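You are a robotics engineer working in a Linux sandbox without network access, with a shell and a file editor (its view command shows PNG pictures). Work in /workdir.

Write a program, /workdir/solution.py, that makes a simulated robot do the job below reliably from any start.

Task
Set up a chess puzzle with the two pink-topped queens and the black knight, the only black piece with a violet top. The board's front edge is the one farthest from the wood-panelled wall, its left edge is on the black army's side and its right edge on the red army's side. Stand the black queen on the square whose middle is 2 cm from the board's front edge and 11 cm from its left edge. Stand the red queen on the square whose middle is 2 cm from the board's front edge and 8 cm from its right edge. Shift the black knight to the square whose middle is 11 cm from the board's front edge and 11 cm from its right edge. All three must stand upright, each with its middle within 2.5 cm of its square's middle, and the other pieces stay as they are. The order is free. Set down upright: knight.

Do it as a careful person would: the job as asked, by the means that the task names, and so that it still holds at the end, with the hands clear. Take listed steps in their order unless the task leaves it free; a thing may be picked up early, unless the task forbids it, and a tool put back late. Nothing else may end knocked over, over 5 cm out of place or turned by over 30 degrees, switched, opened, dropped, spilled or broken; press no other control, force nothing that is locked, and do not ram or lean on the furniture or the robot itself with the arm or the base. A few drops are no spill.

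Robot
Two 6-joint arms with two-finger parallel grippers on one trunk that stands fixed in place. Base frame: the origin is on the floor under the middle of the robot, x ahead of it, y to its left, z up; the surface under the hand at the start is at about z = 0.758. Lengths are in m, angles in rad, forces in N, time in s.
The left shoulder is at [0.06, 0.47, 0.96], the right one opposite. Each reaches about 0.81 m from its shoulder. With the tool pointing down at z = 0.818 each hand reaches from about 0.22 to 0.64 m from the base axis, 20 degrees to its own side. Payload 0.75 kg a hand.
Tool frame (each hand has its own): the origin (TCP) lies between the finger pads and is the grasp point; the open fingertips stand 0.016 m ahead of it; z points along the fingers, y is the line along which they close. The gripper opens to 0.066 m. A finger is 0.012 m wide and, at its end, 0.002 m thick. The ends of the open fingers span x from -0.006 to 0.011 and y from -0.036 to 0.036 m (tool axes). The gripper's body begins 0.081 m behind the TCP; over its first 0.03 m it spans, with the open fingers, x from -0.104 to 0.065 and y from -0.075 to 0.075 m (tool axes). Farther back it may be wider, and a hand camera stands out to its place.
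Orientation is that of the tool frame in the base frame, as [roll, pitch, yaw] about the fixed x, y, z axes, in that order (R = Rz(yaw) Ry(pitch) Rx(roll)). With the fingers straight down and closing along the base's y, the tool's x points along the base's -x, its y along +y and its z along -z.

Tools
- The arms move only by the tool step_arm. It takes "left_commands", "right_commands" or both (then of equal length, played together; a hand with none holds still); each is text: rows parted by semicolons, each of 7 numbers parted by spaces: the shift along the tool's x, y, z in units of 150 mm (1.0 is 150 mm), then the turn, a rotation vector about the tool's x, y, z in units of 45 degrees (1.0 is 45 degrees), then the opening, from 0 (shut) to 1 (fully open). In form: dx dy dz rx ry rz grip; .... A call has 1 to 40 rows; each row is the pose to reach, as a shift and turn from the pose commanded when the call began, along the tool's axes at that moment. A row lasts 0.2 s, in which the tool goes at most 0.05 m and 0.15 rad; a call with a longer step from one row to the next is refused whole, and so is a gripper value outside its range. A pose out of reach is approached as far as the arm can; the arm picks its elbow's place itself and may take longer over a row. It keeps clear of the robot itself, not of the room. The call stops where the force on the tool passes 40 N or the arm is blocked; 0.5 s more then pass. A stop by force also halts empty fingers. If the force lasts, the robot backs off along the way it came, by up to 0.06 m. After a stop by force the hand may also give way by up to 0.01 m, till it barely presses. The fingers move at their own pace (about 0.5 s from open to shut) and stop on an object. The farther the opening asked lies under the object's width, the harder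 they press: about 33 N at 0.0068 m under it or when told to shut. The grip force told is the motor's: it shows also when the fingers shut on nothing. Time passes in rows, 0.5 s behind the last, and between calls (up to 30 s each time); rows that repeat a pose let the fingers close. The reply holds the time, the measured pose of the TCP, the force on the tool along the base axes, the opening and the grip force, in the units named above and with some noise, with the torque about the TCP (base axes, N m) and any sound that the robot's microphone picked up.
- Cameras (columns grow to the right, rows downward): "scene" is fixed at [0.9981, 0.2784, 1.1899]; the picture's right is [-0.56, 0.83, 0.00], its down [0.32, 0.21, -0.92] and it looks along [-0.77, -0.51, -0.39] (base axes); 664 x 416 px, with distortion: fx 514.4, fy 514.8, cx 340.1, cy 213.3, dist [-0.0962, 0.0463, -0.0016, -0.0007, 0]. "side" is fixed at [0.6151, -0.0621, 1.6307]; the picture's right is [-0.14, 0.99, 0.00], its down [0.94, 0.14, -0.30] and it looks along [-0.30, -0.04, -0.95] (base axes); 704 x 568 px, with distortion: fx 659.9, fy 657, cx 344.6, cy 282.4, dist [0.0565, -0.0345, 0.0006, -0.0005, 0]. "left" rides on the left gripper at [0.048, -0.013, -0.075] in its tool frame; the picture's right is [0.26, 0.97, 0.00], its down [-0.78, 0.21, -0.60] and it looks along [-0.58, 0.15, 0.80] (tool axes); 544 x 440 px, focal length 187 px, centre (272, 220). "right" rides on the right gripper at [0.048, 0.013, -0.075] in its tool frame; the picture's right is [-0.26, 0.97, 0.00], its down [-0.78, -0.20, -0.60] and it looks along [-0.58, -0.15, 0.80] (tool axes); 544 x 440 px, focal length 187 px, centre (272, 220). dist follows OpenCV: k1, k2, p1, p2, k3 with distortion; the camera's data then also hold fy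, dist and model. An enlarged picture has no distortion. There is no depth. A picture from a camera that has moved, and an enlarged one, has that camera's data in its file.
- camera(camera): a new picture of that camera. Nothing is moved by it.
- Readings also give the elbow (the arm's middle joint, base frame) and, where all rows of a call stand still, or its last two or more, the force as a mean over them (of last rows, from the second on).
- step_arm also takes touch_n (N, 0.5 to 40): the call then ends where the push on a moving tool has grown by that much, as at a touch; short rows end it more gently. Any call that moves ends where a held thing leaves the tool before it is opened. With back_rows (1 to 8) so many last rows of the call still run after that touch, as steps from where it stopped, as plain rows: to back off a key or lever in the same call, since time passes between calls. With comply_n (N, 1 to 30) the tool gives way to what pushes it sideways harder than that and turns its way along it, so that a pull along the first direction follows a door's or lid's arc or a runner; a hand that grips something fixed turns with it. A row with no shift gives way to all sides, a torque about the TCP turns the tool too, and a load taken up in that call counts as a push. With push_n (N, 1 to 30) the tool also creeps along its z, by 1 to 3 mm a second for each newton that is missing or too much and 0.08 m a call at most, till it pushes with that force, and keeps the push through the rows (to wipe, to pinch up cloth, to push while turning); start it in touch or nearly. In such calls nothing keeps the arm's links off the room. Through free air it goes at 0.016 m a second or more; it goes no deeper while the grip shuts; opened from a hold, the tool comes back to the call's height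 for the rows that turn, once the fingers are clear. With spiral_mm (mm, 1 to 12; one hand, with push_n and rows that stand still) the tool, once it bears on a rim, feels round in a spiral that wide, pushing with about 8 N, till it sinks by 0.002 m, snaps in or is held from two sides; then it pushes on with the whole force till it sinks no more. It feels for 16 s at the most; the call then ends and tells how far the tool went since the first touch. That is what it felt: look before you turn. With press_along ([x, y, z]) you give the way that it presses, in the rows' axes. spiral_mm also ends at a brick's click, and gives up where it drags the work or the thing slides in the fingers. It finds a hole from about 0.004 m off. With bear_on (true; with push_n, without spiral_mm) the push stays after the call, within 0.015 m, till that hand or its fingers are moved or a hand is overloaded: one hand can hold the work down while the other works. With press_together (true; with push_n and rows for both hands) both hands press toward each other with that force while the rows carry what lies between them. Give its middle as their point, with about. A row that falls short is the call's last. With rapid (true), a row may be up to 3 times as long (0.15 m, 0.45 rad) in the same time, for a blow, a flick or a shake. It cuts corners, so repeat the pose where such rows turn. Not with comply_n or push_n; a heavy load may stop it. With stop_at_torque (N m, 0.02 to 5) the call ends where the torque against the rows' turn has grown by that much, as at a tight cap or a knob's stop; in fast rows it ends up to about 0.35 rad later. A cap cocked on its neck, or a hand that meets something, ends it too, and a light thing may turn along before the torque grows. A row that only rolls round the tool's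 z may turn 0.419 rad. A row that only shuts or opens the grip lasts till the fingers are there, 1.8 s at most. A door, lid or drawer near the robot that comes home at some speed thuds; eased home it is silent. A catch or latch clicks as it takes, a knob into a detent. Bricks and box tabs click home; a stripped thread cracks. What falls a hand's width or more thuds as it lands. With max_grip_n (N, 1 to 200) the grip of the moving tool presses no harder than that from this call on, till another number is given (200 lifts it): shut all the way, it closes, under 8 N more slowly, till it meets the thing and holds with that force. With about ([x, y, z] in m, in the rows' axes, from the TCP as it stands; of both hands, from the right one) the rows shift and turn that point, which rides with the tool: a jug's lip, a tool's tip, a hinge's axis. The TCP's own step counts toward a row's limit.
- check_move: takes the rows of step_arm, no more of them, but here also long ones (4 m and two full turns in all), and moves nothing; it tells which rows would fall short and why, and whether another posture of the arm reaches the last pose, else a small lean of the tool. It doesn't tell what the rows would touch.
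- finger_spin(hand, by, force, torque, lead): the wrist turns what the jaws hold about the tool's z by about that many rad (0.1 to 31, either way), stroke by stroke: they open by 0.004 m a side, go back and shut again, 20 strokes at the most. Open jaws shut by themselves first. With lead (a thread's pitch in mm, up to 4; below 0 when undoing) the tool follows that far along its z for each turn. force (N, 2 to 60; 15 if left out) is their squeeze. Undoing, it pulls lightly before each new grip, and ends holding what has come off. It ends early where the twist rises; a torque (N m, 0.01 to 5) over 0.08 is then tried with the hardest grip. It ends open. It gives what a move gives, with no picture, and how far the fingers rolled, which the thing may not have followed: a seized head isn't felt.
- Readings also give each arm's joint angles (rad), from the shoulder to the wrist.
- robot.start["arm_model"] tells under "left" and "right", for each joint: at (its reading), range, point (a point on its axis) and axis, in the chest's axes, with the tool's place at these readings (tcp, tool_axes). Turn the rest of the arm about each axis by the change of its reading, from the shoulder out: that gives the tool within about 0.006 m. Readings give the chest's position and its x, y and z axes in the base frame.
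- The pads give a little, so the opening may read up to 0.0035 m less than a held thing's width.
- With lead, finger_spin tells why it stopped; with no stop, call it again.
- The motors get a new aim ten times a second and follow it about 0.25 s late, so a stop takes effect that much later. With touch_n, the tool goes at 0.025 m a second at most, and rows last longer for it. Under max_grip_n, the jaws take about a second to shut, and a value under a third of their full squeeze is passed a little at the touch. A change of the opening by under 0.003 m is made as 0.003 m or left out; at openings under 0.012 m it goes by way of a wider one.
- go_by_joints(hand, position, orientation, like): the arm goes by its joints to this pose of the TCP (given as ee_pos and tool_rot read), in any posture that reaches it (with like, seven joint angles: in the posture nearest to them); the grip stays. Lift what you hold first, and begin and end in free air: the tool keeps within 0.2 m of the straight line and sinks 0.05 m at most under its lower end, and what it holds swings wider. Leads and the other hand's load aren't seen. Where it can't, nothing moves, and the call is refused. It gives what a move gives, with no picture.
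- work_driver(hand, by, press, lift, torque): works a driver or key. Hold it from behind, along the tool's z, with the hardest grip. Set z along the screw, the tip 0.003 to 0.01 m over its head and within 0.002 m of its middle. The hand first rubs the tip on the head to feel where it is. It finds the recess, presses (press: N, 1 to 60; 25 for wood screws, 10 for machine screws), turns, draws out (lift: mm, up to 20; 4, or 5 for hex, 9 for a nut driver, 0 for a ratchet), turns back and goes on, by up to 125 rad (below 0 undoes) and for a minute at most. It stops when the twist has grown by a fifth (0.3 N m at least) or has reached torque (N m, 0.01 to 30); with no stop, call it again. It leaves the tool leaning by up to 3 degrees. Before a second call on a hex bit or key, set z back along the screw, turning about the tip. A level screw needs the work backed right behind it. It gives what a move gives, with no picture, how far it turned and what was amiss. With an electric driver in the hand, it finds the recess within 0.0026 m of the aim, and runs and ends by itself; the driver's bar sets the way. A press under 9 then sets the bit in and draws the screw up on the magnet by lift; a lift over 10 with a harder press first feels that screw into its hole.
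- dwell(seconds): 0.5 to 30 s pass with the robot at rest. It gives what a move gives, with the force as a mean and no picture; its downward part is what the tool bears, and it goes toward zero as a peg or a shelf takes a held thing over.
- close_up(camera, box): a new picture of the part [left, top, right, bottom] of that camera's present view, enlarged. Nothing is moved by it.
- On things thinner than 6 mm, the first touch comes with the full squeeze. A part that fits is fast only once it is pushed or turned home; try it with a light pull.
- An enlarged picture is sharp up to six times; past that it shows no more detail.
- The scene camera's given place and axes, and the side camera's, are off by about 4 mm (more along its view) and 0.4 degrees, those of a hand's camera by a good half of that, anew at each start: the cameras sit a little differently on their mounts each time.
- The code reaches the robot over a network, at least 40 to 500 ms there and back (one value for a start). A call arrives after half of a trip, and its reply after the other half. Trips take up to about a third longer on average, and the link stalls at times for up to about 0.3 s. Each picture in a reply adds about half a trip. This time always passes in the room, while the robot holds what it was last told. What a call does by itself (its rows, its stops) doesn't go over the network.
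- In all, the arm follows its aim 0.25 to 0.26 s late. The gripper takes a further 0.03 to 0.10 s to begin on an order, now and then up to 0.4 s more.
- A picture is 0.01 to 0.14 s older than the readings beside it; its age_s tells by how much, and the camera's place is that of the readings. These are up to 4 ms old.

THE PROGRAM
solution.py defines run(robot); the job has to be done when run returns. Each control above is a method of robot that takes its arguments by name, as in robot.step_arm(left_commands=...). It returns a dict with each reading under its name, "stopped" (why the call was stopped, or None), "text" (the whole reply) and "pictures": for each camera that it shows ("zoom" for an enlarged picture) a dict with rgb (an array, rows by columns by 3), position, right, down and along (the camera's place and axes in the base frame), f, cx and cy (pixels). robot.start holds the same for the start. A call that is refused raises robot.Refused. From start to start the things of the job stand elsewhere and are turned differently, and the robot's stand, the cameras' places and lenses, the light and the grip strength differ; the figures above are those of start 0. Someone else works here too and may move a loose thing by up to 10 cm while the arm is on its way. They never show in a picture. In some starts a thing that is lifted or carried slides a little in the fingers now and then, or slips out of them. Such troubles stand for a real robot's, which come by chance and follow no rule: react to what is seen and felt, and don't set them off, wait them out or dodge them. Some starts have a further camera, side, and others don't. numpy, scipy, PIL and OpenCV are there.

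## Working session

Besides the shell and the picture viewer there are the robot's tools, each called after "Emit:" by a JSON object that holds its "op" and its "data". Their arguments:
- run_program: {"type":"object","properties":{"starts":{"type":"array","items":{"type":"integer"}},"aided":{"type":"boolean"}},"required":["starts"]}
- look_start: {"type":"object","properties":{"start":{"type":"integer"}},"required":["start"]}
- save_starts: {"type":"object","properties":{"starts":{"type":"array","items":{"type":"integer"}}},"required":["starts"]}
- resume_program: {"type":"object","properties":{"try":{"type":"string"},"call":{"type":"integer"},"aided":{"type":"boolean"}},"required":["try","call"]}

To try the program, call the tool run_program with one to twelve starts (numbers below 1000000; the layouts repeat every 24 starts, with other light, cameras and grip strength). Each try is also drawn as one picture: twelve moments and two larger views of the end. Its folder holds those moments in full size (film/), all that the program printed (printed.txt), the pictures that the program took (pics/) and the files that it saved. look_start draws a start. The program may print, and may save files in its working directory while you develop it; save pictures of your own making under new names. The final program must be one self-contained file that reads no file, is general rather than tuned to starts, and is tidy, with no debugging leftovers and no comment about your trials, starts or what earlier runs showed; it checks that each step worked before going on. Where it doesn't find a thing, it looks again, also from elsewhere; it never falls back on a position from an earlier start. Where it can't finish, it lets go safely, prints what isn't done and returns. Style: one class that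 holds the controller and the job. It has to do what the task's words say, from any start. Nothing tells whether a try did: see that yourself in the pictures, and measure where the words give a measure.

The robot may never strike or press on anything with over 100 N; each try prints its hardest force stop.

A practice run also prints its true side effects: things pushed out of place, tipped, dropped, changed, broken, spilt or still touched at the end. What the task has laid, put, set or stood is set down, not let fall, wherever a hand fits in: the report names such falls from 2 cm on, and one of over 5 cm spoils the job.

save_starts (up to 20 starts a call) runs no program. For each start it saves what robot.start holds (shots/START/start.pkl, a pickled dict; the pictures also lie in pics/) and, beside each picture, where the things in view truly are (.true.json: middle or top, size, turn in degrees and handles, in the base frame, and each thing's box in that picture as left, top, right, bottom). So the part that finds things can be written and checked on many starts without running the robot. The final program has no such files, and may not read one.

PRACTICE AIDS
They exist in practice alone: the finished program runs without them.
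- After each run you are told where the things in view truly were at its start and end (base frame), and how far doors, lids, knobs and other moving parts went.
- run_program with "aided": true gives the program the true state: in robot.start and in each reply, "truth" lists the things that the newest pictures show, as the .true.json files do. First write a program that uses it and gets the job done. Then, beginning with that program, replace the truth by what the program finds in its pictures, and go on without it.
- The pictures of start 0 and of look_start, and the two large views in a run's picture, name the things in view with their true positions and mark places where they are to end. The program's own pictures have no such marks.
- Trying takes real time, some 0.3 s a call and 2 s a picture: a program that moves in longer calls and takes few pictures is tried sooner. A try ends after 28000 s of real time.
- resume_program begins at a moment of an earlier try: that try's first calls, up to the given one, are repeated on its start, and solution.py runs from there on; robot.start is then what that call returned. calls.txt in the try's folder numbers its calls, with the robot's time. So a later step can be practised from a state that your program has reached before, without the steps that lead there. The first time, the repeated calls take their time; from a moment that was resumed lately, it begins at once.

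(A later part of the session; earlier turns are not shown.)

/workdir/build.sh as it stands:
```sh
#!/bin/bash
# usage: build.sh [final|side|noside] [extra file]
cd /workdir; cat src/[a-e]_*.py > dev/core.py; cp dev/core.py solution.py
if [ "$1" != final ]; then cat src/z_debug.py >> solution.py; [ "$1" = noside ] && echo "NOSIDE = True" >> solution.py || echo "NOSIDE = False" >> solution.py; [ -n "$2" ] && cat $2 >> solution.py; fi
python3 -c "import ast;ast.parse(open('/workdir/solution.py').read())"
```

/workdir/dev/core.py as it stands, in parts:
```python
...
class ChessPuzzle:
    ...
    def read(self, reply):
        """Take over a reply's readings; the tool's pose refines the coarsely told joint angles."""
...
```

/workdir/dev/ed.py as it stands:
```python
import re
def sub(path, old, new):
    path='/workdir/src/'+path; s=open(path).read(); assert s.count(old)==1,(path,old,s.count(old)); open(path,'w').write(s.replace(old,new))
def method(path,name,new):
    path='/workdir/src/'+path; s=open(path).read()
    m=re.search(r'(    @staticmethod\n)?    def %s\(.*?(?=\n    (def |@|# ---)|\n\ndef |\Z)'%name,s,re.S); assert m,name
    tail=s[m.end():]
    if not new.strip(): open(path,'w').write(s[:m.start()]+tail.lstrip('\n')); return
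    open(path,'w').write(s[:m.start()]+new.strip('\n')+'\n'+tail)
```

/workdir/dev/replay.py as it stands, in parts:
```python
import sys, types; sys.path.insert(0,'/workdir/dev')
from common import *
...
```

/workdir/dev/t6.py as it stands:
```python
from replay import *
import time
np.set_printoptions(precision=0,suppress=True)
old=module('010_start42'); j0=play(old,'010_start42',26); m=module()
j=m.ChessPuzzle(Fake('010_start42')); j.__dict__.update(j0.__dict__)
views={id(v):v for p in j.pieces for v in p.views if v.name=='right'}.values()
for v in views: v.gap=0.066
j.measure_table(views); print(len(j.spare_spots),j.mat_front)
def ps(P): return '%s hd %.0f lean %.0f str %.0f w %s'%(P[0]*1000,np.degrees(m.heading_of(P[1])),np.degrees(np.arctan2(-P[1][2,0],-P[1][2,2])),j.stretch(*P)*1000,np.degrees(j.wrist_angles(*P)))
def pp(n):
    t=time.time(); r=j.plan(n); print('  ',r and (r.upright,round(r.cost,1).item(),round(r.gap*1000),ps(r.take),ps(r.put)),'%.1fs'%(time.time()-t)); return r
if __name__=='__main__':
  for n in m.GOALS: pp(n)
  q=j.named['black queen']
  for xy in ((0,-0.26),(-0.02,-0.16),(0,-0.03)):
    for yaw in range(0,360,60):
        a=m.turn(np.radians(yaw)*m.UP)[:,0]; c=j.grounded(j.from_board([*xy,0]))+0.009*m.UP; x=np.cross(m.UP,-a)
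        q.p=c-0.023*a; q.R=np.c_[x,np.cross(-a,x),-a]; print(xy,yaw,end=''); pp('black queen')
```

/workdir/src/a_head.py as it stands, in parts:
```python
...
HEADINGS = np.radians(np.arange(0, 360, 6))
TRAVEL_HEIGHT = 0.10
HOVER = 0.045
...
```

```bash
cd /workdir && python3 - <<'E'
import sys; sys.path.insert(0,'/workdir/dev')
from ed import *
sub('a_head.py','TRAVEL_HEIGHT =','RAISING_LEAN = np.radians(47)\nTRAVEL_HEIGHT =')
E
cat > dev/lint.py <<'E'
import ast,sys,builtins,re
src=open('/workdir/dev/core.py').read(); T=ast.parse(src)
stored={n.id for n in ast.walk(T) if isinstance(n,ast.Name) and isinstance(n.ctx,ast.Store)}|{a.arg for a in ast.walk(T) if isinstance(a,ast.arg)}|{n.name for n in ast.walk(T) if isinstance(n,(ast.FunctionDef,ast.ClassDef))}|{(a.asname or a.name) for a in ast.walk(T) if isinstance(a,ast.alias)}|{h.name for h in ast.walk(T) if isinstance(h,ast.ExceptHandler)}
loaded={n.id for n in ast.walk(T) if isinstance(n,ast.Name) and isinstance(n.ctx,ast.Load)}; attrs={n.attr for n in ast.walk(T) if isinstance(n,ast.Attribute)}
selfl={n.attr for n in ast.walk(T) if isinstance(n,ast.Attribute) and isinstance(n.value,ast.Name) and n.value.id=='self'}
selfs={n.attr for n in ast.walk(T) if isinstance(n,ast.Attribute) and isinstance(n.ctx,ast.Store)}|{n.name for n in ast.walk(T) if isinstance(n,ast.FunctionDef)}
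print('undefined',loaded-stored-set(dir(builtins)),selfl-selfs,'unused',stored-loaded-attrs-{'_',None,'__init__'},'long',[i+1 for i,l in enumerate(src.split('\n')) if len(l)>120],'lines',src.count('\n'))
E
./build.sh side; cd dev; python3 lint.py; python3 t6.py
```

```text
undefined set() set() unused set() long [847, 1066, 1181, 1215, 1317] lines 1437
10 -0.1995
   (True, 3.0, 36, '[ 601. -180.  816.] hd 50 lean 27 str 532 w [ 17.  42. -37.]', '[ 581. -247.  816.] hd 90 lean 27 str 540 w [ 30.  63. -89.]') 1.9s
   (True, 0.2, 36, '[461.  11. 783.] hd 38 lean 15 str 572 w [-4. 59. 15.]', '[ 542. -160.  821.] hd 30 lean 15 str 521 w [-1. 51.  3.]') 1.9s
   (True, 0.2, 36, '[370. -71. 783.] hd 77 lean -0 str 502 w [  0.  59. -25.]', '[ 506. -200.  821.] hd 54 lean -0 str 523 w [  0.  67. -23.]') 3.5s
(0, -0.26) 0   (False, 2.1, 36, '[423. -58. 765.] hd 0 lean -6 str 558 w [ 5. 73. 45.]', '[ 345. -152.  766.] hd -30 lean -6 str 426 w [ 8. 48. 70.]') 3.4s
(0, -0.26) 60   (False, 2.2, 36, '[421. -54. 765.] hd 60 lean -6 str 567 w [ -1.  77. -10.]', '[ 345. -152.  766.] hd -30 lean -6 str 426 w [ 8. 48. 70.]') 3.3s
(0, -0.26) 120   (True, 3.1, 36, '[422. -64. 765.] hd -240 lean 44 str 519 w [  51.   62. -115.]', '[458. -20. 775.] hd -198 lean -46 str 555 w [-51.  65. -76.]') 0.5s
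(0, -0.26) 180   (False, 2.2, 36, '[423. -58. 765.] hd -0 lean -6 str 558 w [ 5. 73. 45.]', '[ 337. -148.  766.] hd -210 lean -6 str 417 w [ -9.  44. -92.]') 3.4s
(0, -0.26) 240   (False, 2.1, 60, '[424. -61. 764.] hd -30 lean -12 str 552 w [12. 71. 70.]', '[ 344. -145.  765.] hd 60 lean -12 str 468 w [-2. 63. -9.]') 3.2s
(0, -0.26) 300   (False, 1.6, 60, '[417. -59. 765.] hd 30 lean 24 str 463 w [-19.  28.  38.]', '[490.  -4. 766.] hd 90 lean 24 str 574 w [ 21.  56. -58.]') 4.4s
(-0.02, -0.16) 0   (True, 1.9, 36, '[ 496. -115.  782.] hd 0 lean 47 str 453 w [-76.  36. 112.]', '[459. -20. 776.] hd -198 lean -43 str 556 w [-48.  64. -79.]') 0.8s
(-0.02, -0.16) 60   (False, 1.8, 36, '[ 503. -116.  783.] hd 60 lean 18 str 508 w [ 11.  43. -31.]', '[489.  -2. 766.] hd 12 lean 18 str 580 w [-13.  61.  44.]') 4.5s
(-0.02, -0.16) 120   (False, 2.3, 36, '[ 504. -116.  783.] hd -240 lean 18 str 560 w [ 19.  70. -94.]', '[489.  -2. 766.] hd 12 lean 18 str 580 w [-13.  61.  44.]') 4.2s
(-0.02, -0.16) 180   (False, 2.4, 36, '[ 506. -115.  783.] hd -0 lean -0 str 567 w [ 0. 73. 38.]', '[ 338. -148.  766.] hd -216 lean -0 str 421 w [  0.  45. -95.]') 2.9s
(-0.02, -0.16) 240   (False, 2.0, 60, '[ 501. -114.  783.] hd -30 lean 24 str 536 w [-27.  61.  89.]', '[490.  -4. 766.] hd 90 lean 24 str 574 w [ 21.  56. -58.]') 4.1s
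(-0.02, -0.16) 300   (True, 7.1, 36, '[ 500. -110.  783.] hd -60 lean 41 str 597 w [-38.  99. 111.]', '[458. -19. 775.] hd -204 lean -49 str 572 w [-52.  73. -74.]') 0.1s
(0, -0.03) 0   (True, 9.4, 36, '[ 575. -221.  803.] hd 0 lean 41 str 453 w [-61.  24.  85.]', '[ 332. -143.  775.] hd -216 lean -49 str 439 w [-51.  69. -42.]') 0.1s
(0, -0.03) 60   (False, 2.8, 36, '[ 580. -222.  803.] hd 60 lean 18 str 528 w [ 14.  51. -46.]', '[489.  -2. 766.] hd 12 lean 18 str 580 w [-13.  61.  44.]') 2.1s
(0, -0.03) 120   (False, 3.9, 36, '[ 583. -226.  802.] hd -60 lean -12 str 581 w [12. 80. 79.]', '[ 316. -167.  765.] hd -222 lean -12 str 394 w [-17.  44. -70.]') 3.1s
(0, -0.03) 180   (False, 3.1, 60, '[ 581. -224.  803.] hd -90 lean -0 str 573 w [  0.  77. 115.]', '[ 342. -147.  766.] hd 60 lean -0 str 425 w [  0.  46. -11.]') 4.8s
(0, -0.03) 240   (False, 2.9, 36, '[ 581. -220.  803.] hd 60 lean 6 str 562 w [  4.  68. -37.]', '[ 318. -170.  766.] hd -228 lean 6 str 390 w [  9.  41. -93.]') 2.2s
(0, -0.03) 300   (False, 3.1, 60, '[ 583. -220.  803.] hd 30 lean -0 str 581 w [ 0. 78. -4.]', '[ 342. -147.  766.] hd 60 lean -0 str 425 w [  0.  46. -11.]') 2.9s
```

```bash
cd /workdir && ls && ls runs && wc -l src/* && cat build.sh && cat src/a_head.py src/b_arm.py
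```

```text
build.sh
dev
pics
runs
shots
solution.py
src
src_ok1
start0
view
003_start5
004_start5
005_start0
005_start1
005_start27
005_start3
005_start38
005_start5
006_start0
007_start1
007_start2
007_start3
007_start4
007_start5
007_start6
008_start10
008_start12
008_start14
008_start17
008_start19
008_start7
008_start8
008_start9
009_start42
009_start43
009_start45
009_start46
009_start47
009_start60
010_start42
010_start43
010_start45
010_start46
010_start47
010_start60
  204 src/a_head.py
  253 src/b_arm.py
  335 src/c_cam.py
  303 src/d_pieces.py
  342 src/e_job.py
   68 src/z_debug.py
 1505 total
#!/bin/bash
# usage: build.sh [final|side|noside] [extra file]
cd /workdir; cat src/[a-e]_*.py > dev/core.py; cp dev/core.py solution.py
if [ "$1" != final ]; then cat src/z_debug.py >> solution.py; [ "$1" = noside ] && echo "NOSIDE = True" >> solution.py || echo "NOSIDE = False" >> solution.py; [ -n "$2" ] && cat $2 >> solution.py; fi
python3 -c "import ast;ast.parse(open('/workdir/solution.py').read())"
"""Set up the chess puzzle: both queens onto the board, the black knight onto its new square.

The board's squares serve as a calibration target for all cameras. That gives the true pose of
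the hand, which the motors read only roughly, and a map of the pieces, found by their coloured
tops. Each piece is measured again just before it is gripped, while it is held and after it has
been set down; one that was moved or has slipped is looked for and taken again.

Poses are pairs (p, R) in the base frame. The board's frame has its origin in the middle of the
playing surface, x toward the red army (right) and y toward the back edge. A piece's frame has
its origin in the middle of its top, z from foot to top and x toward a corner.
"""
from collections import namedtuple
from contextlib import suppress
from copy import copy
from itertools import product
from types import SimpleNamespace

import cv2
import numpy as np
from scipy.ndimage import maximum_filter1d
from scipy.optimize import least_squares
from scipy.spatial.transform import Rotation

UP = np.array([0.0, 0.0, 1.0])

# The folding board. Its halves lie a seam apart; each has its own pitch and shift of the files.
BOARD_HALF = 0.1235
SQUARE = 0.028
HALF_SEAM = 0.0017
FILES_OF_HALF = {-1: (0.02819, -0.0018), 1: (0.02796, 0.0)}
# The heights at which the board is looked for, and how far under its squares mat and table lie.
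WORK_LEVELS = np.arange(0.70, 0.87, 0.02)
MAT_DEPTH = 0.020
TABLE_DEPTH = 0.038

# Where the task wants each piece, in the board's frame.
GOALS = {
    "black knight": (BOARD_HALF - 0.11, 0.11 - BOARD_HALF),
    "black queen": (0.11 - BOARD_HALF, 0.02 - BOARD_HALF),
    "red queen": (BOARD_HALF - 0.08, 0.02 - BOARD_HALF),
}
GOAL_TOLERANCE = 0.018
ROUNDS = 10

# The pieces are prisms; low and high bound the hue, saturation and value of their tops.
KINDS = {
    name: SimpleNamespace(name=name, low=low, high=high, height=height, corners=corners, radius=radius)
    for name, low, high, height, corners, radius in (
        ("pawn", (125, 0.50, 0.20), (172, 1.00, 1), 0.0297, 12, 0.0092),
        ("rook", (190, 0.55, 0.35), (221, 1.00, 1), 0.0352, 4, 0.0133),
        ("knight", (228, 0.45, 0.22), (262, 1.00, 1), 0.0404, 5, 0.0111),
        ("bishop", (48, 0.62, 0.40), (68, 1.00, 1), 0.0404, 8, 0.0103),
        ("queen", (285, 0.15, 0.35), (340, 0.64, 1), 0.0460, 6, 0.01075),
        ("king", (336, 0.65, 0.42), (352, 1.00, 1), 0.0510, 8, 0.0101),
    )
}

LYING_HEIGHT = 0.009
# A body that is redder than this belongs to the red army.
REDNESS = 0.27

# The hand, in tool axes. The fingers converge, so they pinch close to their ends.
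PINCH = np.array([0.003, 0.0, 0.0125])
FULL_GAP = 0.066
FINGER_PLAY = 0.014
GRIP_FORCE = 20.0
# Straight stretches of a finger's outline as its hand's camera sees it; y counts from the pad.
FINGER_OUTLINE = np.array([
    [[0.0080, 0.0032, 0.0137], [0.0145, 0.0169, -0.0181]],
    [[-0.0018, -0.0001, 0.0153], [0.0077, 0.0, 0.0155]],
    [[-0.0119, 0.0027, -0.0123], [-0.0018, -0.0001, 0.0153]],
])
# Spheres (x, y, z, radius) round the camera, the bracket opposite, the motor and the rail.
HAND_BODY = np.array(
    [[0.054, 0.0145, -0.083, 0.014], [0.034, 0.0145, -0.088, 0.010], [-0.097, 0, -0.125, 0.036],
     [-0.050, 0, -0.135, 0.020], [-0.005, 0, -0.130, 0.038], [0, 0, -0.190, 0.040]]
    + [[x, y, -0.094, 0.016] for x in (-0.013, 0.013) for y in np.linspace(-0.064, 0.064, 7)]
)

# The arm: which of the seven readings are joints, and how far the wrist is taken from the shoulder.
JOINTS = [0, 1, 3, 4, 5, 6]
EASY_REACH = 0.578
FULL_REACH = 0.598

# Where the hand looks from: the point aimed at (board's x and y), the distance and the hand's swing.
VIEWPOINTS = (
    (0.02, 0.0, 0.20, 0.0), (0.04, 0.05, 0.16, 0.6), (-0.07, 0.02, 0.17, 0.0), (-0.05, -0.10, 0.16, 0.3),
    (0.03, -0.12, 0.16, -0.9), (0.03, -0.27, 0.16, 0.0), (0.12, -0.14, 0.11, 0.4), (0.15, -0.28, 0.18, -0.2),
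    (-0.10, -0.24, 0.16, 0.0), (0.14, 0.0, 0.11, 0.0), (0.0, -0.36, 0.16, -0.3), (0.22, -0.18, 0.14, 0.4),
)
SHORT_TOUR = 8
HEADINGS = np.radians(np.arange(0, 360, 6))
RAISING_LEAN = np.radians(47)
TRAVEL_HEIGHT = 0.10
HOVER = 0.045
CARRY_CLEARANCE = 0.014

# One pick and place: the tool's poses for both, the fingers' opening, the place and how the piece ends there.
Plan = namedtuple("Plan", "cost take put gap spot upright")


def turn(vector):
    """The rotation matrix of a rotation vector."""
    return cv2.Rodrigues(np.asarray(vector, float))[0]


def turn_vector(matrix):
    return Rotation.from_matrix(matrix).as_rotvec()


def unit(vectors):
    return vectors / (np.linalg.norm(vectors, axis=-1, keepdims=True) + 1e-12)


def wrap(angle, period=2 * np.pi):
    return (angle + period / 2) % period - period / 2


def bearing(vector):
    return np.arctan2(vector[1], vector[0])


def tool_axes(heading, lean):
    """The tool with its fingers leaning from straight down toward the heading, closing level."""
    return turn(heading * UP) @ turn([0, -lean, 0]) @ np.diag([-1.0, 1.0, -1.0])


def heading_of(R):
    return bearing(R[:, 1]) - np.pi / 2


def tilt_of(R):
    return np.arccos(np.clip(R[2, 2], -1, 1))


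def lattice(xs, ys):
    """Points at the height zero, a row for each y and a column for each x."""
    return np.stack(np.meshgrid(xs, ys, [0.0]), -1)[:, :, 0]


def disc(radius, spacing):
    """Level offsets that fill a circle."""
    steps = np.arange(-round(radius / spacing), round(radius / spacing) + 1) * spacing
    points = lattice(steps, steps).reshape(-1, 3)
    return points[np.linalg.norm(points, axis=1) <= radius]


def project(view, points):
    """Pixels of points; those behind the camera land far outside the picture."""
    local = (points - view.p) @ view.R
    return local[..., :2] / np.maximum(local[..., 2:], 1e-6) * view.focus + view.centre


def rays(view, pixels):
    flat = (np.asarray(pixels, float) - view.centre) / view.focus
    return unit(np.concatenate([flat, np.ones_like(flat[..., :1])], -1) @ view.R.T)


def on_level(view, pixels, z):
    """Where the rays of these pixels meet the height z."""
    ray = rays(view, pixels)
    return view.p + ray * (z - view.p[2]) / np.minimum(ray[..., 2:], -1e-3)


def sample(image, pixels):
    """The image's values at these pixels, zero outside it."""
    shape = pixels.shape[:-1]
    grid = np.clip(pixels, -1e4, 1e4).reshape(-1, shape[-1], 2).astype(np.float32)
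    return cv2.remap(image, grid, None, cv2.INTER_LINEAR).reshape(*shape, *image.shape[2:])


def steepest_rise(profiles):
    """Where each row rises most steeply, from -1 (its start) to 1 (its end)."""
    slope = np.gradient(cv2.GaussianBlur(profiles, (0, 1), 1.5), axis=1)
    row, last = np.arange(len(slope)), slope.shape[1] - 1
    peak = np.clip(slope.argmax(1), 1, last - 1)
    before, at, after = slope[row, peak - 1], slope[row, peak], slope[row, peak + 1]
    peak = peak + np.clip(0.5 * (before - after) / np.minimum(before - 2 * at + after, -1e-6), -1, 1)
    return 2 * peak / last - 1


class ChessPuzzle:
    """The controller and the job. A step that didn't work raises RuntimeError."""

    def __init__(self, robot):
        self.robot = robot
        self.random = np.random.default_rng(0)
        self.arms = {side: self.make_arm(side) for side in ("left", "right")}
        self.arm = self.arms["right"]
        self.read(robot.start)
        for side, arm in self.arms.items():
            camera = self.make_view(robot.start["pictures"][side], side)
            arm.mount = (arm.R.T @ (camera.p - arm.p), arm.R.T @ camera.R)
        self.fixed = {name: self.make_view(picture, name)
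                      for name, picture in robot.start["pictures"].items() if name not in self.arms}
        self.squares, self.light, self.edges, self.edge_normals = self.board_pattern()
        self.board = None
        self.mat_front = -BOARD_HALF
        self.spare_spots = []
        self.first_survey = None
        self.pieces = []
        self.named = {}
        self.held = None

    # ------------------------------------------------------------------ kinematics

    def make_arm(self, side):
        start = self.robot.start
        model = start["arm_model"][side]
        chest, chest_axes = np.array(start["chest position"]), np.array(start["chest axes"])
        points = chest + np.array(model["point"])[JOINTS] @ chest_axes
        tcp = chest + np.array(model["tcp"]) @ chest_axes
        # The readings' error is modelled by offsets of the joints, of the tool and of the base.
        spread = np.r_[0.015, 0.01, 0.01, 0.05, 0.03, 0.04, [0.002] * 3, [0.01] * 3, [0.005] * 3, [0.008] * 3]
        return SimpleNamespace(
            side=side, zero=np.array(model["at"])[JOINTS], points=points, tcp=tcp, shoulder=points[1],
            axes=unit(np.array(model["axis"])[JOINTS] @ chest_axes),
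            tool=turn(turn_vector((np.array(model["tool_axes"]) @ chest_axes).T)),
            hand_length=np.linalg.norm(tcp - points[4]),
            length=np.linalg.norm(points[2] - points[1]) + np.linalg.norm(points[4] - points[2]),
            offsets=np.zeros(18), offset_cov=np.diag(spread ** 2),
            command=None, opening=FULL_GAP, calibrated=False)

    def read(self, reply):
        """Take over a reply's readings; the tool's pose refines the coarsely told joint angles."""
        weight = np.array([6, 6, 6, 1.5, 1.5, 1.5])
        for side, arm in self.arms.items():
            arm.p = np.array(reply[f"{side}_ee_pos"])
            arm.R = Rotation.from_euler("xyz", reply[f"{side}_tool_rot"]).as_matrix()
            arm.gap = reply[f"{side}_finger_gap"]
            q = np.array(reply[f"{side}_joint angles"])[JOINTS]
            p, R, jacobian = self.forward(arm, q)
            rows = jacobian * weight[:, None]
            miss = weight * np.r_[arm.p - p, turn_vector(arm.R @ R.T)]
            arm.q = q + np.linalg.solve(rows.T @ rows + np.eye(6), rows.T @ miss)

    @staticmethod
    def forward(arm, q):
        """The tool's pose as it would be read at the joint angles q, and its Jacobian."""
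        R, shift, axes, points = np.eye(3), np.zeros(3), [], []
        for axis, point, angle in zip(arm.axes, arm.points, q - arm.zero):
            axes.append(R @ axis)
            points.append(R @ point + shift)
            step = turn(axis * angle)
            shift = shift + R @ (point - step @ point)
            R = R @ step
        p = R @ arm.tcp + shift
        return p, R @ arm.tool, np.hstack([np.cross(axes, p - np.array(points)), axes]).T

    def error_model(self, q):
        """The read pose at q, and the matrix that takes the offsets to the tool's shift and turn."""
        p, R, jacobian = self.forward(self.arm, q)
        return p, R, np.hstack([jacobian, np.kron(np.eye(2), R), np.eye(6)])

    def true_pose(self, q=None):
        """Where the tool truly is, now or at the joint angles q."""
        p, R, model = self.error_model(self.arm.q if q is None else q)
        error = model @ self.arm.offsets
        return p + error[:3], turn(error[3:]) @ R

    def inverse(self, p, R, q, fine=False):
        """Joint angles near q for a true pose. A fine move spares the shoulder, which sticks most."""
        weight = np.array([1, 1, 1, 0.03, 0.03, 0.03] if fine else [1, 1, 1, 0.2, 0.2, 0.2])
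        q = q.copy()
        for _ in range(60):
            at, axes = self.true_pose(q)
            rows = self.forward(self.arm, q)[2] * weight[:, None] * [1, not fine, 1, 1, 1, 1]
            miss = weight * np.r_[p - at, turn_vector(R @ axes.T)]
            step = np.linalg.solve(rows.T @ rows + 1e-5 * np.eye(6), rows.T @ miss)
            q += step * min(1, 0.15 / (np.abs(step).max() + 1e-12))
            if np.abs(step).max() < 1e-4:
                break
        return q

    def wrist(self, p, R):
        """From the shoulder to the wrist, with the tool at this pose."""
        return p - self.arm.hand_length * R[:, 2] - self.arm.shoulder

    def swing(self, p, R):
        """How far the tool's heading is off the arm's direction at this pose."""
        return wrap(heading_of(R) - bearing(self.wrist(p, R)))

    def wrist_angles(self, p, R):
        """How far the forearm is twisted, the wrist is bent and the tool is rolled at this pose."""
        wrist, swing = self.wrist(p, R), self.swing(p, R)
        elbow_axis = unit(np.array([-wrist[1], wrist[0], 0]))
        forearm = turn(np.arccos(min(1, np.linalg.norm(wrist) / self.arm.length)) * elbow_axis) @ unit(wrist)
        hinge = np.cross(forearm, R[:, 2])
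        return (np.arctan2(elbow_axis @ R[:, 2], elbow_axis @ hinge), np.arccos(min(1, forearm @ R[:, 2])),
                wrap(np.arctan2(hinge @ R[:, 0], hinge @ R[:, 1]) + swing) - swing)

    def stretch(self, p, R):
        """How far the motors have to take the wrist from the shoulder for this true pose."""
        offsets = self.arm.offsets
        wrist = self.wrist(p, R)
        sag = np.arccos(min(1, np.linalg.norm(wrist) / self.arm.length))
        slant = R @ offsets[9:12] + offsets[15:]
        wrist += self.arm.hand_length * np.cross(slant, R[:, 2]) - R @ offsets[6:9] - offsets[12:15]
        return np.linalg.norm(wrist) + offsets[2] * self.arm.length * np.sin(sag) / 2

    def reachable(self, p, R, limit=FULL_REACH):
        if abs(self.swing(p, R)) > 2.7 or not 0.27 < self.stretch(p, R) <= limit:
            return False
        twist, bend, roll = self.wrist_angles(p, R)
        return abs(twist) < 2.2 and 0.3 < bend < 2.05 and abs(roll) < 2.8

    # ------------------------------------------------------------------ motion

    def lag(self, q, sense):
        """How far gravity and friction leave each joint off its aim when it last went in this sense."""
        p, R, _ = self.forward(self.arm, q)
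        lever = np.linalg.norm(self.wrist(p, R)[:2])
        sag = np.array([0, 0.052 * lever, 0.006, 0, 0.001, 0])
        friction = np.array([0.0026, 0.0095 + 0.024 * lever, 0.007, 0.003, 0.004, 0.003])
        return sag - sense * friction


    def send(self, poses, **options):
        """Command these poses, a row each, and tell whether the call ran to its end."""
        arm = self.arm
        origin, axes = arm.command
        rows = [np.r_[axes.T @ (p - origin) / 0.15, turn_vector(axes.T @ R) / (np.pi / 4), arm.opening / FULL_GAP]
                for p, R in poses]
        text = "; ".join(" ".join(f"{number:.6f}" for number in row) for row in rows)
        reply = self.robot.step_arm(**{f"{arm.side}_commands": text}, **options)
        self.read(reply)
        arm.command = (arm.p, arm.R) if reply["stopped"] else poses[-1]
        if self.held and arm.gap < 0.010:
            self.held = None
            raise RuntimeError("the piece slipped out of the fingers")
        if self.held and reply["stopped"]:
            self.measure_held()
        return not reply["stopped"]

    def follow(self, path):
        """Take the joints along a path, aiming past it by their lag; at its end they are eased."""
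        arm = self.arm
        sense, settled, aims = np.zeros(6), arm.q, []
        for q in path:
            going = np.abs(q - settled) > 0.0008
            sense, settled = np.where(going, np.sign(q - settled), sense), np.where(going, q, settled)
            if not aims:
                aims.append(arm.q - self.lag(arm.q, sense))
            aims.append(q - self.lag(q, sense))
        aims += [aims[-1], path[-1] - self.lag(path[-1], 0.3 * sense)]
        poses = [arm.command]
        for aim in aims:
            poses += self.between(poses[-1], self.forward(arm, aim)[:2], 0.045, 0.14)
        return all(self.send(poses[first:first + 40]) for first in range(1, len(poses), 40))

    @staticmethod
    def between(start, end, step, angle):
        """Evenly spaced poses after start, up to end."""
        shift, rotation = end[0] - start[0], turn_vector(end[1] @ start[1].T)
        count = int(max(np.linalg.norm(shift) / step, np.linalg.norm(rotation) / angle)) + 1
        return [(start[0] + part * shift, turn(part * rotation) @ start[1])
                for part in np.arange(1, count + 1) / count]

    def joint_path(self, waypoints, step, fine):
        """Joint angles, a set for each row, that take the tool through the waypoints and slow it at the ends."""
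        poses = [self.true_pose()]
        for waypoint in waypoints:
            poses += self.between(poses[-1], waypoint, 0.008, 0.08)
        path, rows = [self.arm.q], [0.0]
        for (before, _), (p, R) in zip(poses, poses[1:]):
            path.append(self.inverse(*self.within_reach(p, R, FULL_REACH + 0.003), path[-1], fine))
            joint_rows = np.abs(path[-1] - path[-2]) / [0.06, 0.05, 0.07, 0.1, 0.1, 0.12]
            rows.append(rows[-1] + max(np.linalg.norm(p - before) / step, joint_rows.max(), 1e-6))
        pace = np.cumsum(np.r_[0.5, np.ones(int(rows[-1])), 0.5])
        return np.array([np.interp(pace / pace[-1] * rows[-1], rows, joint) for joint in np.transpose(path)]).T

    def move(self, *waypoints, step=0.02, fine=False):
        """Move the tool through true poses. Friction alone can trip a stop, so one stop is followed by a slow try."""
        for pace in (step, min(step, 0.006)):
            finished = self.follow(self.joint_path(waypoints, pace, fine))
            here, axes = self.true_pose()
            misses = [np.linalg.norm(p - here) + 0.05 * np.linalg.norm(turn_vector(R @ axes.T)) for p, R in waypoints]
            if finished and misses[-1] < 0.02:
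                return
            waypoints = waypoints[int(np.argmin(misses)):]
        raise RuntimeError("the arm did not get where it was sent")

    def rise(self, height):
        p, R = self.true_pose()
        self.move((p + height * UP, R), step=0.006)

    def sweep(self, start, end, part, ease):
        """The tool's axes a part of the way between two poses, turning the way that the wrist allows.

        ease is the share of its lean that the tool gives up halfway.
        """
        spin = self.swing(*end) - self.swing(*start) + bearing(self.wrist(*end)) - bearing(self.wrist(*start))
        R = turn(part * spin * UP) @ turn(part * turn_vector(turn(-spin * UP) @ end[1] @ start[1].T)) @ start[1]
        return turn(ease * np.sin(np.pi * part) * np.cross(UP, R[:, 2])) @ R

    def home_in(self, p, R):
        """Bring the tool the last few millimetres to p, most closely along the line that the fingers close on."""
        for _ in range(4):
            miss = (self.true_pose()[0] - p) @ R
            if (np.abs(miss) < [0.0018, 0.001, 0.0018]).all():
                return
            self.move((p, R), step=0.005, fine=np.linalg.norm(miss) < 0.005)

    def within_reach(self, p, R, limit=FULL_REACH):
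        """This pose, drawn toward the shoulder if it lies too far out."""
        return p - max(0, self.stretch(p, R) - limit) * unit(self.wrist(p, R) * [1, 1, 0]), R

    def raised(self, p, R):
        """This pose, lifted if need be so that the whole hand passes over every piece."""
        body = self.hand_spheres(p, R, FULL_GAP)
        lowest = min((body[:, 2] - body[:, 3]).min() + 0.016, p[2])
        return self.within_reach(p + UP * max(0, self.board[0][2] + TRAVEL_HEIGHT - lowest), R)

    def travel(self, p, R):
        """Take the empty hand up, over and down to a pose; it leans less on the way if the wrist would straighten."""
        start, end = self.raised(*self.true_pose()), self.raised(p, R)
        ways = [[self.raised(start[0] + part * (end[0] - start[0]), self.sweep(start, end, part, ease))
                 for part in np.linspace(0, 1, 13)] for ease in (0, 0.5, 1)]
        self.move(*max(ways, key=lambda way: sum(self.reachable(*pose, np.inf) for pose in way)), (p, R))

    def viewpoint(self, target, distance, swing=0.0):
        """The most upright easy pose that points at a target from this far, swung off the arm's direction."""
        for share in (1, 0.5, 0):
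            heading = bearing(target - self.arm.shoulder) + share * swing
            for lean in np.radians(np.arange(0, 46, 3)):
                R = tool_axes(heading, lean)
                p = target - distance * R[:, 2]
                if self.reachable(p, R, EASY_REACH):
                    return p, R
        return self.within_reach(p, R, EASY_REACH)

    def set_opening(self, gap, **options):
        self.arm.opening = gap
        self.send([self.arm.command] * 3, **options)

    def take_command(self):
        """Rise a little by the joints, which makes the commanded pose known exactly."""
        arm = self.arm
        arm.command = (arm.p + 0.01 * UP, arm.R)
        try:
            reply = self.robot.go_by_joints(
                hand=arm.side, position=arm.command[0].tolist(), like=np.insert(arm.q, 2, 0).tolist(),
                orientation=Rotation.from_matrix(arm.R).as_euler("xyz").tolist())
        except self.robot.Refused:
            arm.command = (arm.p, arm.R)
        else:
            self.read(reply)

    def park(self):
        """Draw the hand back and up, clear of the work and of the other arm."""
        shoulder = self.arm.shoulder
        heading = -np.sign(shoulder[1]) * 0.75
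        pose = shoulder + [0.30 * np.cos(heading), 0.30 * np.sin(heading), 0.15], tool_axes(heading, 0.15)
        if self.board:
            self.travel(*pose)
        else:
            self.move(pose)
```

```bash
cd /workdir && cat src/c_cam.py
```

```text
    # ------------------------------------------------------------------ cameras

    @staticmethod
    def make_view(picture, name):
        """A picture without distortion, with its camera's pose as told."""
        focus = np.array([picture["f"], picture.get("fy", picture["f"])], float)
        centre = np.array([picture["cx"], picture["cy"]]) - 0.5
        rgb = np.ascontiguousarray(picture["rgb"], np.uint8)
        if picture.get("dist") is not None:
            matrix = np.array([[focus[0], 0, centre[0]], [0, focus[1], centre[1]], [0, 0, 1]])
            rgb = cv2.undistort(rgb, matrix, np.array(picture["dist"], float))
        rgb = rgb.astype(np.float32)
        axes = np.array([picture["right"], picture["down"], picture["along"]]).T
        return SimpleNamespace(
            name=name, rgb=rgb, hsv=cv2.cvtColor(cv2.GaussianBlur(rgb, (0, 0), 0.6) / 256, cv2.COLOR_RGB2HSV),
            size=np.array(rgb.shape[1::-1]), focus=focus, centre=centre,
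            p=np.array(picture["position"], float), R=turn(turn_vector(axes)))

    def camera_pose(self, name):
        if name in self.fixed:
            return self.fixed[name].p, self.fixed[name].R
        p, R = self.true_pose()
        return p + R @ self.arm.mount[0], R @ self.arm.mount[1]

    def look(self, name=None):
        """A new picture with its camera's true pose; by default from the working hand."""
        name = name or self.arm.side
        view = self.make_view(self.robot.camera(camera=name)["pictures"][name], name)
        (view.p, view.R), view.gap = self.camera_pose(name), self.arm.gap
        return view

    def look_closely(self, point, radius, name=None):
        """An enlarged picture of what lies round a point, or None if that is out of view."""
        name = name or self.arm.side
        picture = self.robot.start["pictures"][name]
        p, R = self.camera_pose(name)
        local = (point - p) @ R
        if local[2] < 0.02:
            return None
        flat = local[:2] / local[2]
        bulge = 1 + picture["dist"][0] * min(flat @ flat, 1) if picture.get("dist") is not None else 1
        middle = flat * bulge * picture["f"] + [picture["cx"], picture["cy"]]
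        size = np.array(np.shape(picture["rgb"])[1::-1])
        if (middle < 0).any() or (middle > size).any():
            return None
        half = size * np.clip(picture["f"] * radius * np.sqrt(1 + flat @ flat) / local[2] / size[1], 1 / 12, 0.45)
        middle = np.clip(middle, half, size - half)
        box = np.r_[middle - half, middle + half].round().astype(int).tolist()
        view = self.make_view(self.robot.close_up(camera=name, box=box)["pictures"]["zoom"], name)
        view.p, view.R, view.gap = p, R, self.arm.gap
        return view

    def covered(self, view, pieces):
        """A mask of the pixels that these pieces and the camera's own fingers hide."""
        bodies = [self.prism(piece, 0.0015) for piece in pieces]
        if view.name in self.arms:
            finger = np.array([[x, y, z] for z, xs, ys in ((0.017, (-0.003, 0.009), (-0.001, 0.004)),
                                                           (-0.04, (-0.024, 0.021), (0.005, 0.028)))
                               for x in xs for y in ys]) + [0, view.gap / 2, 0]
            seat, axes = self.arms[view.name].mount
            bodies += [view.p + (finger * [1, side, 1] - seat) @ axes @ view.R.T for side in (-1, 1)]
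        mask = np.zeros(view.rgb.shape[:2], np.uint8)
        for corners in bodies:
            ahead = corners[(corners - view.p) @ view.R[:, 2] > 0.004]
            if len(ahead) > 2:
                pixels = np.clip(project(view, ahead), -2e4, 2e4).round().astype(np.int32)
                cv2.fillConvexPoly(mask, cv2.convexHull(pixels), 1)
        return mask

    def calibrate_mount(self, views):
        """Find how the camera sits on the hand from the open fingers' outline; tell whether that worked."""
        arm = self.arm
        lines = FINGER_OUTLINE + [0, arm.gap / 2, 0]
        lines = np.concatenate([lines, lines[:, ::-1] * [1, -1, 1]])
        along = np.repeat(lines[:, 1] - lines[:, 0], 12, 0)
        points = np.repeat(lines[:, 0], 12, 0) + along * np.tile(np.linspace(0.12, 0.88, 12), 6)[:, None]
        camera = SimpleNamespace(p=arm.mount[0], R=arm.mount[1], focus=views[0].focus, centre=views[0].centre)
        normal = unit((project(camera, points + 0.01 * along) - project(camera, points))[:, ::-1] * [1, -1])
        # The fingers stay put while the background changes, so only they are dark in every picture.
        bright = np.max([view.rgb.mean(2) for view in views], 0)

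        def contrast(image, pixels):
            return sample(image, pixels + 2 * normal) - sample(image, pixels - 2 * normal)

        steps = np.arange(-0.010, 0.0101, 0.001)
        shifts = np.stack(np.meshgrid(steps, steps, steps), -1).reshape(-1, 3)
        shift = shifts[contrast(np.minimum(bright, 130), project(camera, points - shifts[:, None])).sum(1).argmax()]
        for reach in (4.0, 3.0):
            pixels = project(camera, points - shift)
            profiles = sample(bright, pixels[:, None] + normal[:, None] * np.linspace(-reach, reach, 31)[:, None])
            edge = pixels + normal * reach * steepest_rise(profiles)[:, None]
            good = contrast(bright, edge) > 35
            fit = least_squares(lambda s: np.r_[((project(camera, points - s) - edge) * normal).sum(1) * good, 50 * s],
                                shift, loss="cauchy", f_scale=0.5, x_scale=0.001)
            shift = fit.x
        good &= np.abs(fit.fun[:-3]) < 1
        if (good.reshape(2, -1).mean(1) < 0.55).any():
            return False
        arm.mount = (arm.mount[0] + shift, arm.mount[1])
        arm.offsets[6:9] -= shift
        return True

    # ------------------------------------------------------------------ the board

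    @staticmethod
    def board_pattern():
        """The squares' middles, which are light, and points on the light ones' edges with inward normals."""
        squares, light, edges, normals = [], [], [], []
        for rank in range(8):
            half = -1 if rank < 4 else 1
            pitch, shift = FILES_OF_HALF[half]
            for file in range(8):
                middle = np.array([(rank - 3.5) * SQUARE + half * HALF_SEAM, (file - 3.5) * pitch + shift, 0])
                squares.append(middle)
                light.append((rank + file) % 2 == 0)
                for inward in np.array([[1, 0, 0], [-1, 0, 0], [0, 1, 0], [0, -1, 0]]):
                    if light[-1] and not (rank in (3, 4) and inward[0] == half):
                        for part in (-0.3, -0.1, 0.1, 0.3):
                            edges.append(middle + (part * np.cross(UP, inward) - inward / 2) * [SQUARE, pitch, 0])
                            normals.append(inward)
        return np.array(squares), np.array(light), np.array(edges), np.array(normals, float)

    def from_board(self, points):
        return self.board[0] + np.asarray(points) @ self.board[1].T

    def to_board(self, points):
        return (points - self.board[0]) @ self.board[1]

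    @staticmethod
    def shades(rgb):
        """1 for the colour of a light square, -1 for that of a red one, else 0."""
        r, g, b = np.moveaxis(rgb, -1, 0)
        light = (g > 0.78 * r) & (g < 1.2 * r) & (b > 0.52 * r) & (b < 1.15 * r) & (r > 75)
        red = (g < 0.66 * r) & (g > 0.2 * r) & (b > 0.6 * g) & (b < 0.7 * r) & (r > 45)
        return light.astype(np.float32) - red

    @staticmethod
    def feet(view, z):
        """For each speck that has the colour of a top, where its piece would stand at the height z."""
        feet = [np.zeros((0, 3))]
        for kind in KINDS.values():
            _, _, boxes, middles = cv2.connectedComponentsWithStats(cv2.inRange(view.hsv, kind.low, kind.high))
            tops = on_level(view, middles[1:], z + kind.height)
            width = boxes[1:, 2:4].max(1) * ((tops - view.p) @ view.R[:, 2]) / view.focus[0]
            feet.append(tops[(width > 0.009) & (width < 0.035) & (boxes[1:, 4] > 2)] - kind.height * UP)
        return np.vstack(feet)

    def crowd(self, view, z):
        """The middle of the densest crowd of pieces at the height z, or None."""
        feet = self.feet(view, z)
        near = np.linalg.norm(feet[:, None] - feet, axis=-1) < 2.2 * BOARD_HALF
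        if near.sum(1).max(initial=0) < 8:
            return None
        return np.percentile(feet[near[near.sum(1).argmax()]], [10, 90], axis=0).mean(0)

    def match_board(self, view, levels):
        """The board's rough pose in a view, but for half a turn, or None."""
        cell = 0.004
        grid = lattice(*[np.arange(-62, 63) * cell] * 2)
        bins = np.arange(-62.5, 63) * cell
        templates = []
        for yaw in np.radians(np.arange(0, 180, 3)):
            index = np.floor((grid[20:-20, 20:-20] @ turn(yaw * UP))[..., :2] / (SQUARE + HALF_SEAM / 4))
            inside = (np.abs(index + 0.5) < 4).all(-1)
            chequer, home_ranks = 1 - 2 * (index.sum(-1) % 2), np.abs(index[..., 0] + 0.5) > 2
            templates.append((yaw, (inside[..., None] * np.dstack([chequer, 10 + 20 * home_ranks])).astype(np.float32)))
        shades, best = self.shades(view.rgb), (0, None)
        for z in levels:
            middle = self.crowd(view, z)
            if middle is None:
                continue
            pieces = np.histogram2d(*(self.feet(view, z) - middle).T[1::-1], [bins, bins])[0]
            plan = np.dstack([sample(shades, project(view, middle + grid)), pieces]).astype(np.float32)
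            for yaw, template in templates:
                _, score, _, (column, row) = cv2.minMaxLoc(cv2.matchTemplate(plan, template, cv2.TM_CCORR))
                if score > best[0]:
                    best = (score, (middle + grid[row + 42, column + 42], turn(yaw * UP)))
        return best[1]

    @staticmethod
    def displaced(view, pivot, change):
        """The view with its camera shifted by change[:3] and turned about the pivot by change[3:]."""
        rotation = turn(change[3:])
        pose = {"p": pivot + change[:3] + rotation @ (view.p - pivot), "R": rotation @ view.R}
        return SimpleNamespace(**{**vars(view), **pose})

    def rough_registration(self, view, pivot, cov):
        """Among likely displacements of the camera, the one that best matches squares and tops."""
        quarters = np.array([[x, y, 0] for x in (-0.007, 0.007) for y in (-0.007, 0.007)])
        marks = [(self.shades(view.rgb), self.from_board((self.squares[:, None] + quarters).reshape(-1, 3)),
                  np.repeat(2.0 * self.light - 1, 4))]
        for kind in KINDS.values():
            tops = [piece.p for piece in self.pieces if piece.kind is kind]
            if tops:
                marks.append((cv2.inRange(view.hsv, kind.low, kind.high), np.array(tops), 3 / 255))
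        best, root = np.zeros(6), np.linalg.cholesky(cov)
        for spread in (1.3, 0.5, 0.2):
            changes = best + spread * self.random.normal(size=(3000, 6)) @ root.T
            changes[0] = best
            rotations = Rotation.from_rotvec(changes[:, 3:]).as_matrix()
            score = -0.3 * (np.linalg.solve(root, changes.T) ** 2).sum(0)
            for image, points, weight in marks:
                moved = pivot + (points - pivot - changes[:, None, :3]) @ rotations
                score += (sample(image, project(view, moved)) * weight).sum(1)
            best = changes[score.argmax()]
        return best

    def register(self, view, pivot, cov, search=True):
        """Fit the camera to the squares' edges: its displacement and that one's covariance, or None."""
        points, inward = self.from_board(self.edges), self.edge_normals @ self.board[1].T
        prior = np.linalg.inv(np.linalg.cholesky(cov))
        change = self.rough_registration(view, pivot, cov) if search else np.zeros(6)
        for reach in (0.011, 0.008, 0.005, 0.003, 0.003):
            camera = self.displaced(view, pivot, change)
            across = points[:, None] + inward[:, None] * np.linspace(-reach, reach, 41)[:, None]
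            where = steepest_rise(sample(view.rgb, project(camera, across))[..., 1])
            found = points + inward * reach * where[:, None]
            edge, inner, outer = (project(camera, found + inward * side) for side in (0, 0.004, -0.0025))
            in_sight = sample(1 - self.covered(camera, self.pieces), edge) > 0
            good = (in_sight & (np.abs(where) < 0.9) & (self.shades(sample(view.rgb, inner)) > 0)
                    & (self.shades(sample(view.rgb, outer)) < 0))
            if good.sum() < 25:
                return None
            normal = unit((project(camera, found + 0.001 * np.cross(inward, UP)) - edge)[good, ::-1] * [1, -1])

            def miss(trial):
                return ((project(self.displaced(view, pivot, trial), points[good]) - edge[good]) * normal).sum(1)

            for _ in range(4):
                now = miss(change)
                slope = np.array([(miss(change + step) - now) / 1e-5 for step in 1e-5 * np.eye(6)]).T
                scale = max(0.7, 2 * np.median(np.abs(now)))
                weight = 1 / np.hypot(scale, now)
                rows = np.vstack([slope * weight[:, None], prior])
                change = change - np.linalg.lstsq(rows, np.r_[now * weight, prior @ change], rcond=None)[0]
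        if (np.abs(miss(change)) < 1).sum() < max(25, 0.3 * in_sight.sum()) or np.linalg.norm(prior @ change) > 8:
            return None
        return change, np.linalg.inv(rows.T @ rows)

    def register_hand(self):
        """Take a picture from the hand and, if it shows the board, learn the readings' error from it."""
        arm, view = self.arm, self.look()
        arm.offset_cov[12:, 12:] += np.diag([0.0004 ** 2] * 3 + [0.0012 ** 2] * 3)
        model = self.error_model(arm.q)[2]
        cov = model @ arm.offset_cov @ model.T + np.diag([0.0002 ** 2] * 3 + [0.001 ** 2] * 3)
        fit = self.register(view, self.true_pose()[0], cov, search=not arm.calibrated)
        view.registered = fit is not None
        if fit:
            gain = arm.offset_cov @ model.T @ np.linalg.inv(cov)
            arm.offsets += gain @ fit[0]
            arm.offset_cov -= gain @ (cov - fit[1]) @ gain.T
            view.p, view.R = self.camera_pose(arm.side)
        return view

    def board_from(self, view):
        """Take the board's pose from this view alone; tell whether it was found."""
        slant = 0.01 if view.name in self.fixed else 0.06
        cov = np.diag([0.02 ** 2] * 3 + [slant ** 2] * 2 + [0.05 ** 2])
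        levels, seen = WORK_LEVELS, view
        for _ in range(2):
            self.board = self.match_board(seen, levels)
            fit = self.board and self.register(seen, self.board[0], cov, False)
            if not fit:
                self.board = None
                return False
            levels, seen = self.board[0][2:], self.displaced(seen, self.board[0], fit[0])
        back = view.R @ seen.R.T
        self.board = (view.p + back @ (self.board[0] - seen.p), turn(bearing(back @ self.board[1][:, 0]) * UP))
        return True

    def board_seen_by(self, name):
        middle = self.crowd(self.look(name), WORK_LEVELS.mean())
        view = None if middle is None else self.look_closely(middle, 0.18, name)
        return view is not None and self.board_from(view)

    def find_board(self):
        """Find the board with a fixed camera, or else with the hand's, sweeping the table."""
        if any(self.board_seen_by(name) for name in sorted(self.fixed)):
            return
        for heading in (0.45, 0.0, 0.9):
            p = self.arm.shoulder + [0.46 * np.cos(heading), 0.46 * np.sin(heading), 0.06]
            self.move((p, tool_axes(heading, 0.3)))
            if self.board_seen_by(self.arm.side):
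                self.arm.offset_cov[12:, 12:] += np.diag([0.02 ** 2] * 3 + [0, 0, 0.05 ** 2])
                return
        raise RuntimeError("the board was not found")

    def register_fixed(self):
        """Correct the fixed cameras' poses by the board; gives their enlarged pictures of it."""
        views = []
        for name, camera in self.fixed.items():
            view = self.look_closely(self.board[0], 0.15, name)
            fit = view and self.register(view, self.board[0], np.diag([0.008 ** 2] * 3 + [0.008 ** 2] * 3))
            if fit:
                views.append(self.displaced(view, self.board[0], fit[0]))
                camera.p, camera.R = views[-1].p, views[-1].R
        return views

    @staticmethod
    def wooden(view, points):
        r, _, b = np.moveaxis(sample(view.rgb, project(view, points)), -1, 0)
        return (r > 90) & (r > 1.08 * b) | (r > 240)

    def measure_table(self, views):
        """Find the front edge of the dark mat that the board lies on, and bare spots of table before it."""
        ys = -BOARD_HALF - np.arange(0.0, 0.3, 0.002)
        lines = self.from_board(lattice(np.linspace(-0.12, 0.12, 13), ys).swapaxes(0, 1) - MAT_DEPTH * UP)
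        found = []
        for view in views:
            wood = self.wooden(view, lines)
            mat = ~wood & (sample(1 - self.covered(view, self.pieces), project(view, lines)) > 0)
            for line_wood, line_mat in zip(wood, mat):
                found += [ys[i] for i in range(6, len(ys) - 8) if line_mat[i - 6:i].all() and line_wood[i:i + 8].all()]
        if len(found) < 5:
            raise RuntimeError("the edge of the mat was not found")
        self.mat_front = np.median(found)
        spots = self.from_board(lattice(np.arange(-0.09, 0.19, 0.03), [self.mat_front - 0.05])[0] - TABLE_DEPTH * UP)
        bare = np.any([self.wooden(view, spots[:, None] + disc(0.036, 0.006)) for view in views], 0)
        self.spare_spots = list(spots[bare.mean(1) > 0.85])

    def surfaces(self, points):
        """For board, mat and table: how far each point lies outside it, and its height."""
        local = self.to_board(points)
        beyond = np.abs(local[..., :2]) - BOARD_HALF
        board = np.linalg.norm(np.maximum(beyond, 0), axis=-1) + np.minimum(beyond.max(-1), 0)
        outside = np.stack([board, self.mat_front - local[..., 1], -np.ones_like(board)], -1)
        return outside, self.board[0][2] - np.array([0, MAT_DEPTH, TABLE_DEPTH])

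    def level(self, points):
        """The height of the surface under each point."""
        outside, heights = self.surfaces(points)
        return np.where(outside <= 0, heights, 0).max(-1)

    def grounded(self, points):
        return points * [1, 1, 0] + self.level(points)[..., None] * UP
```

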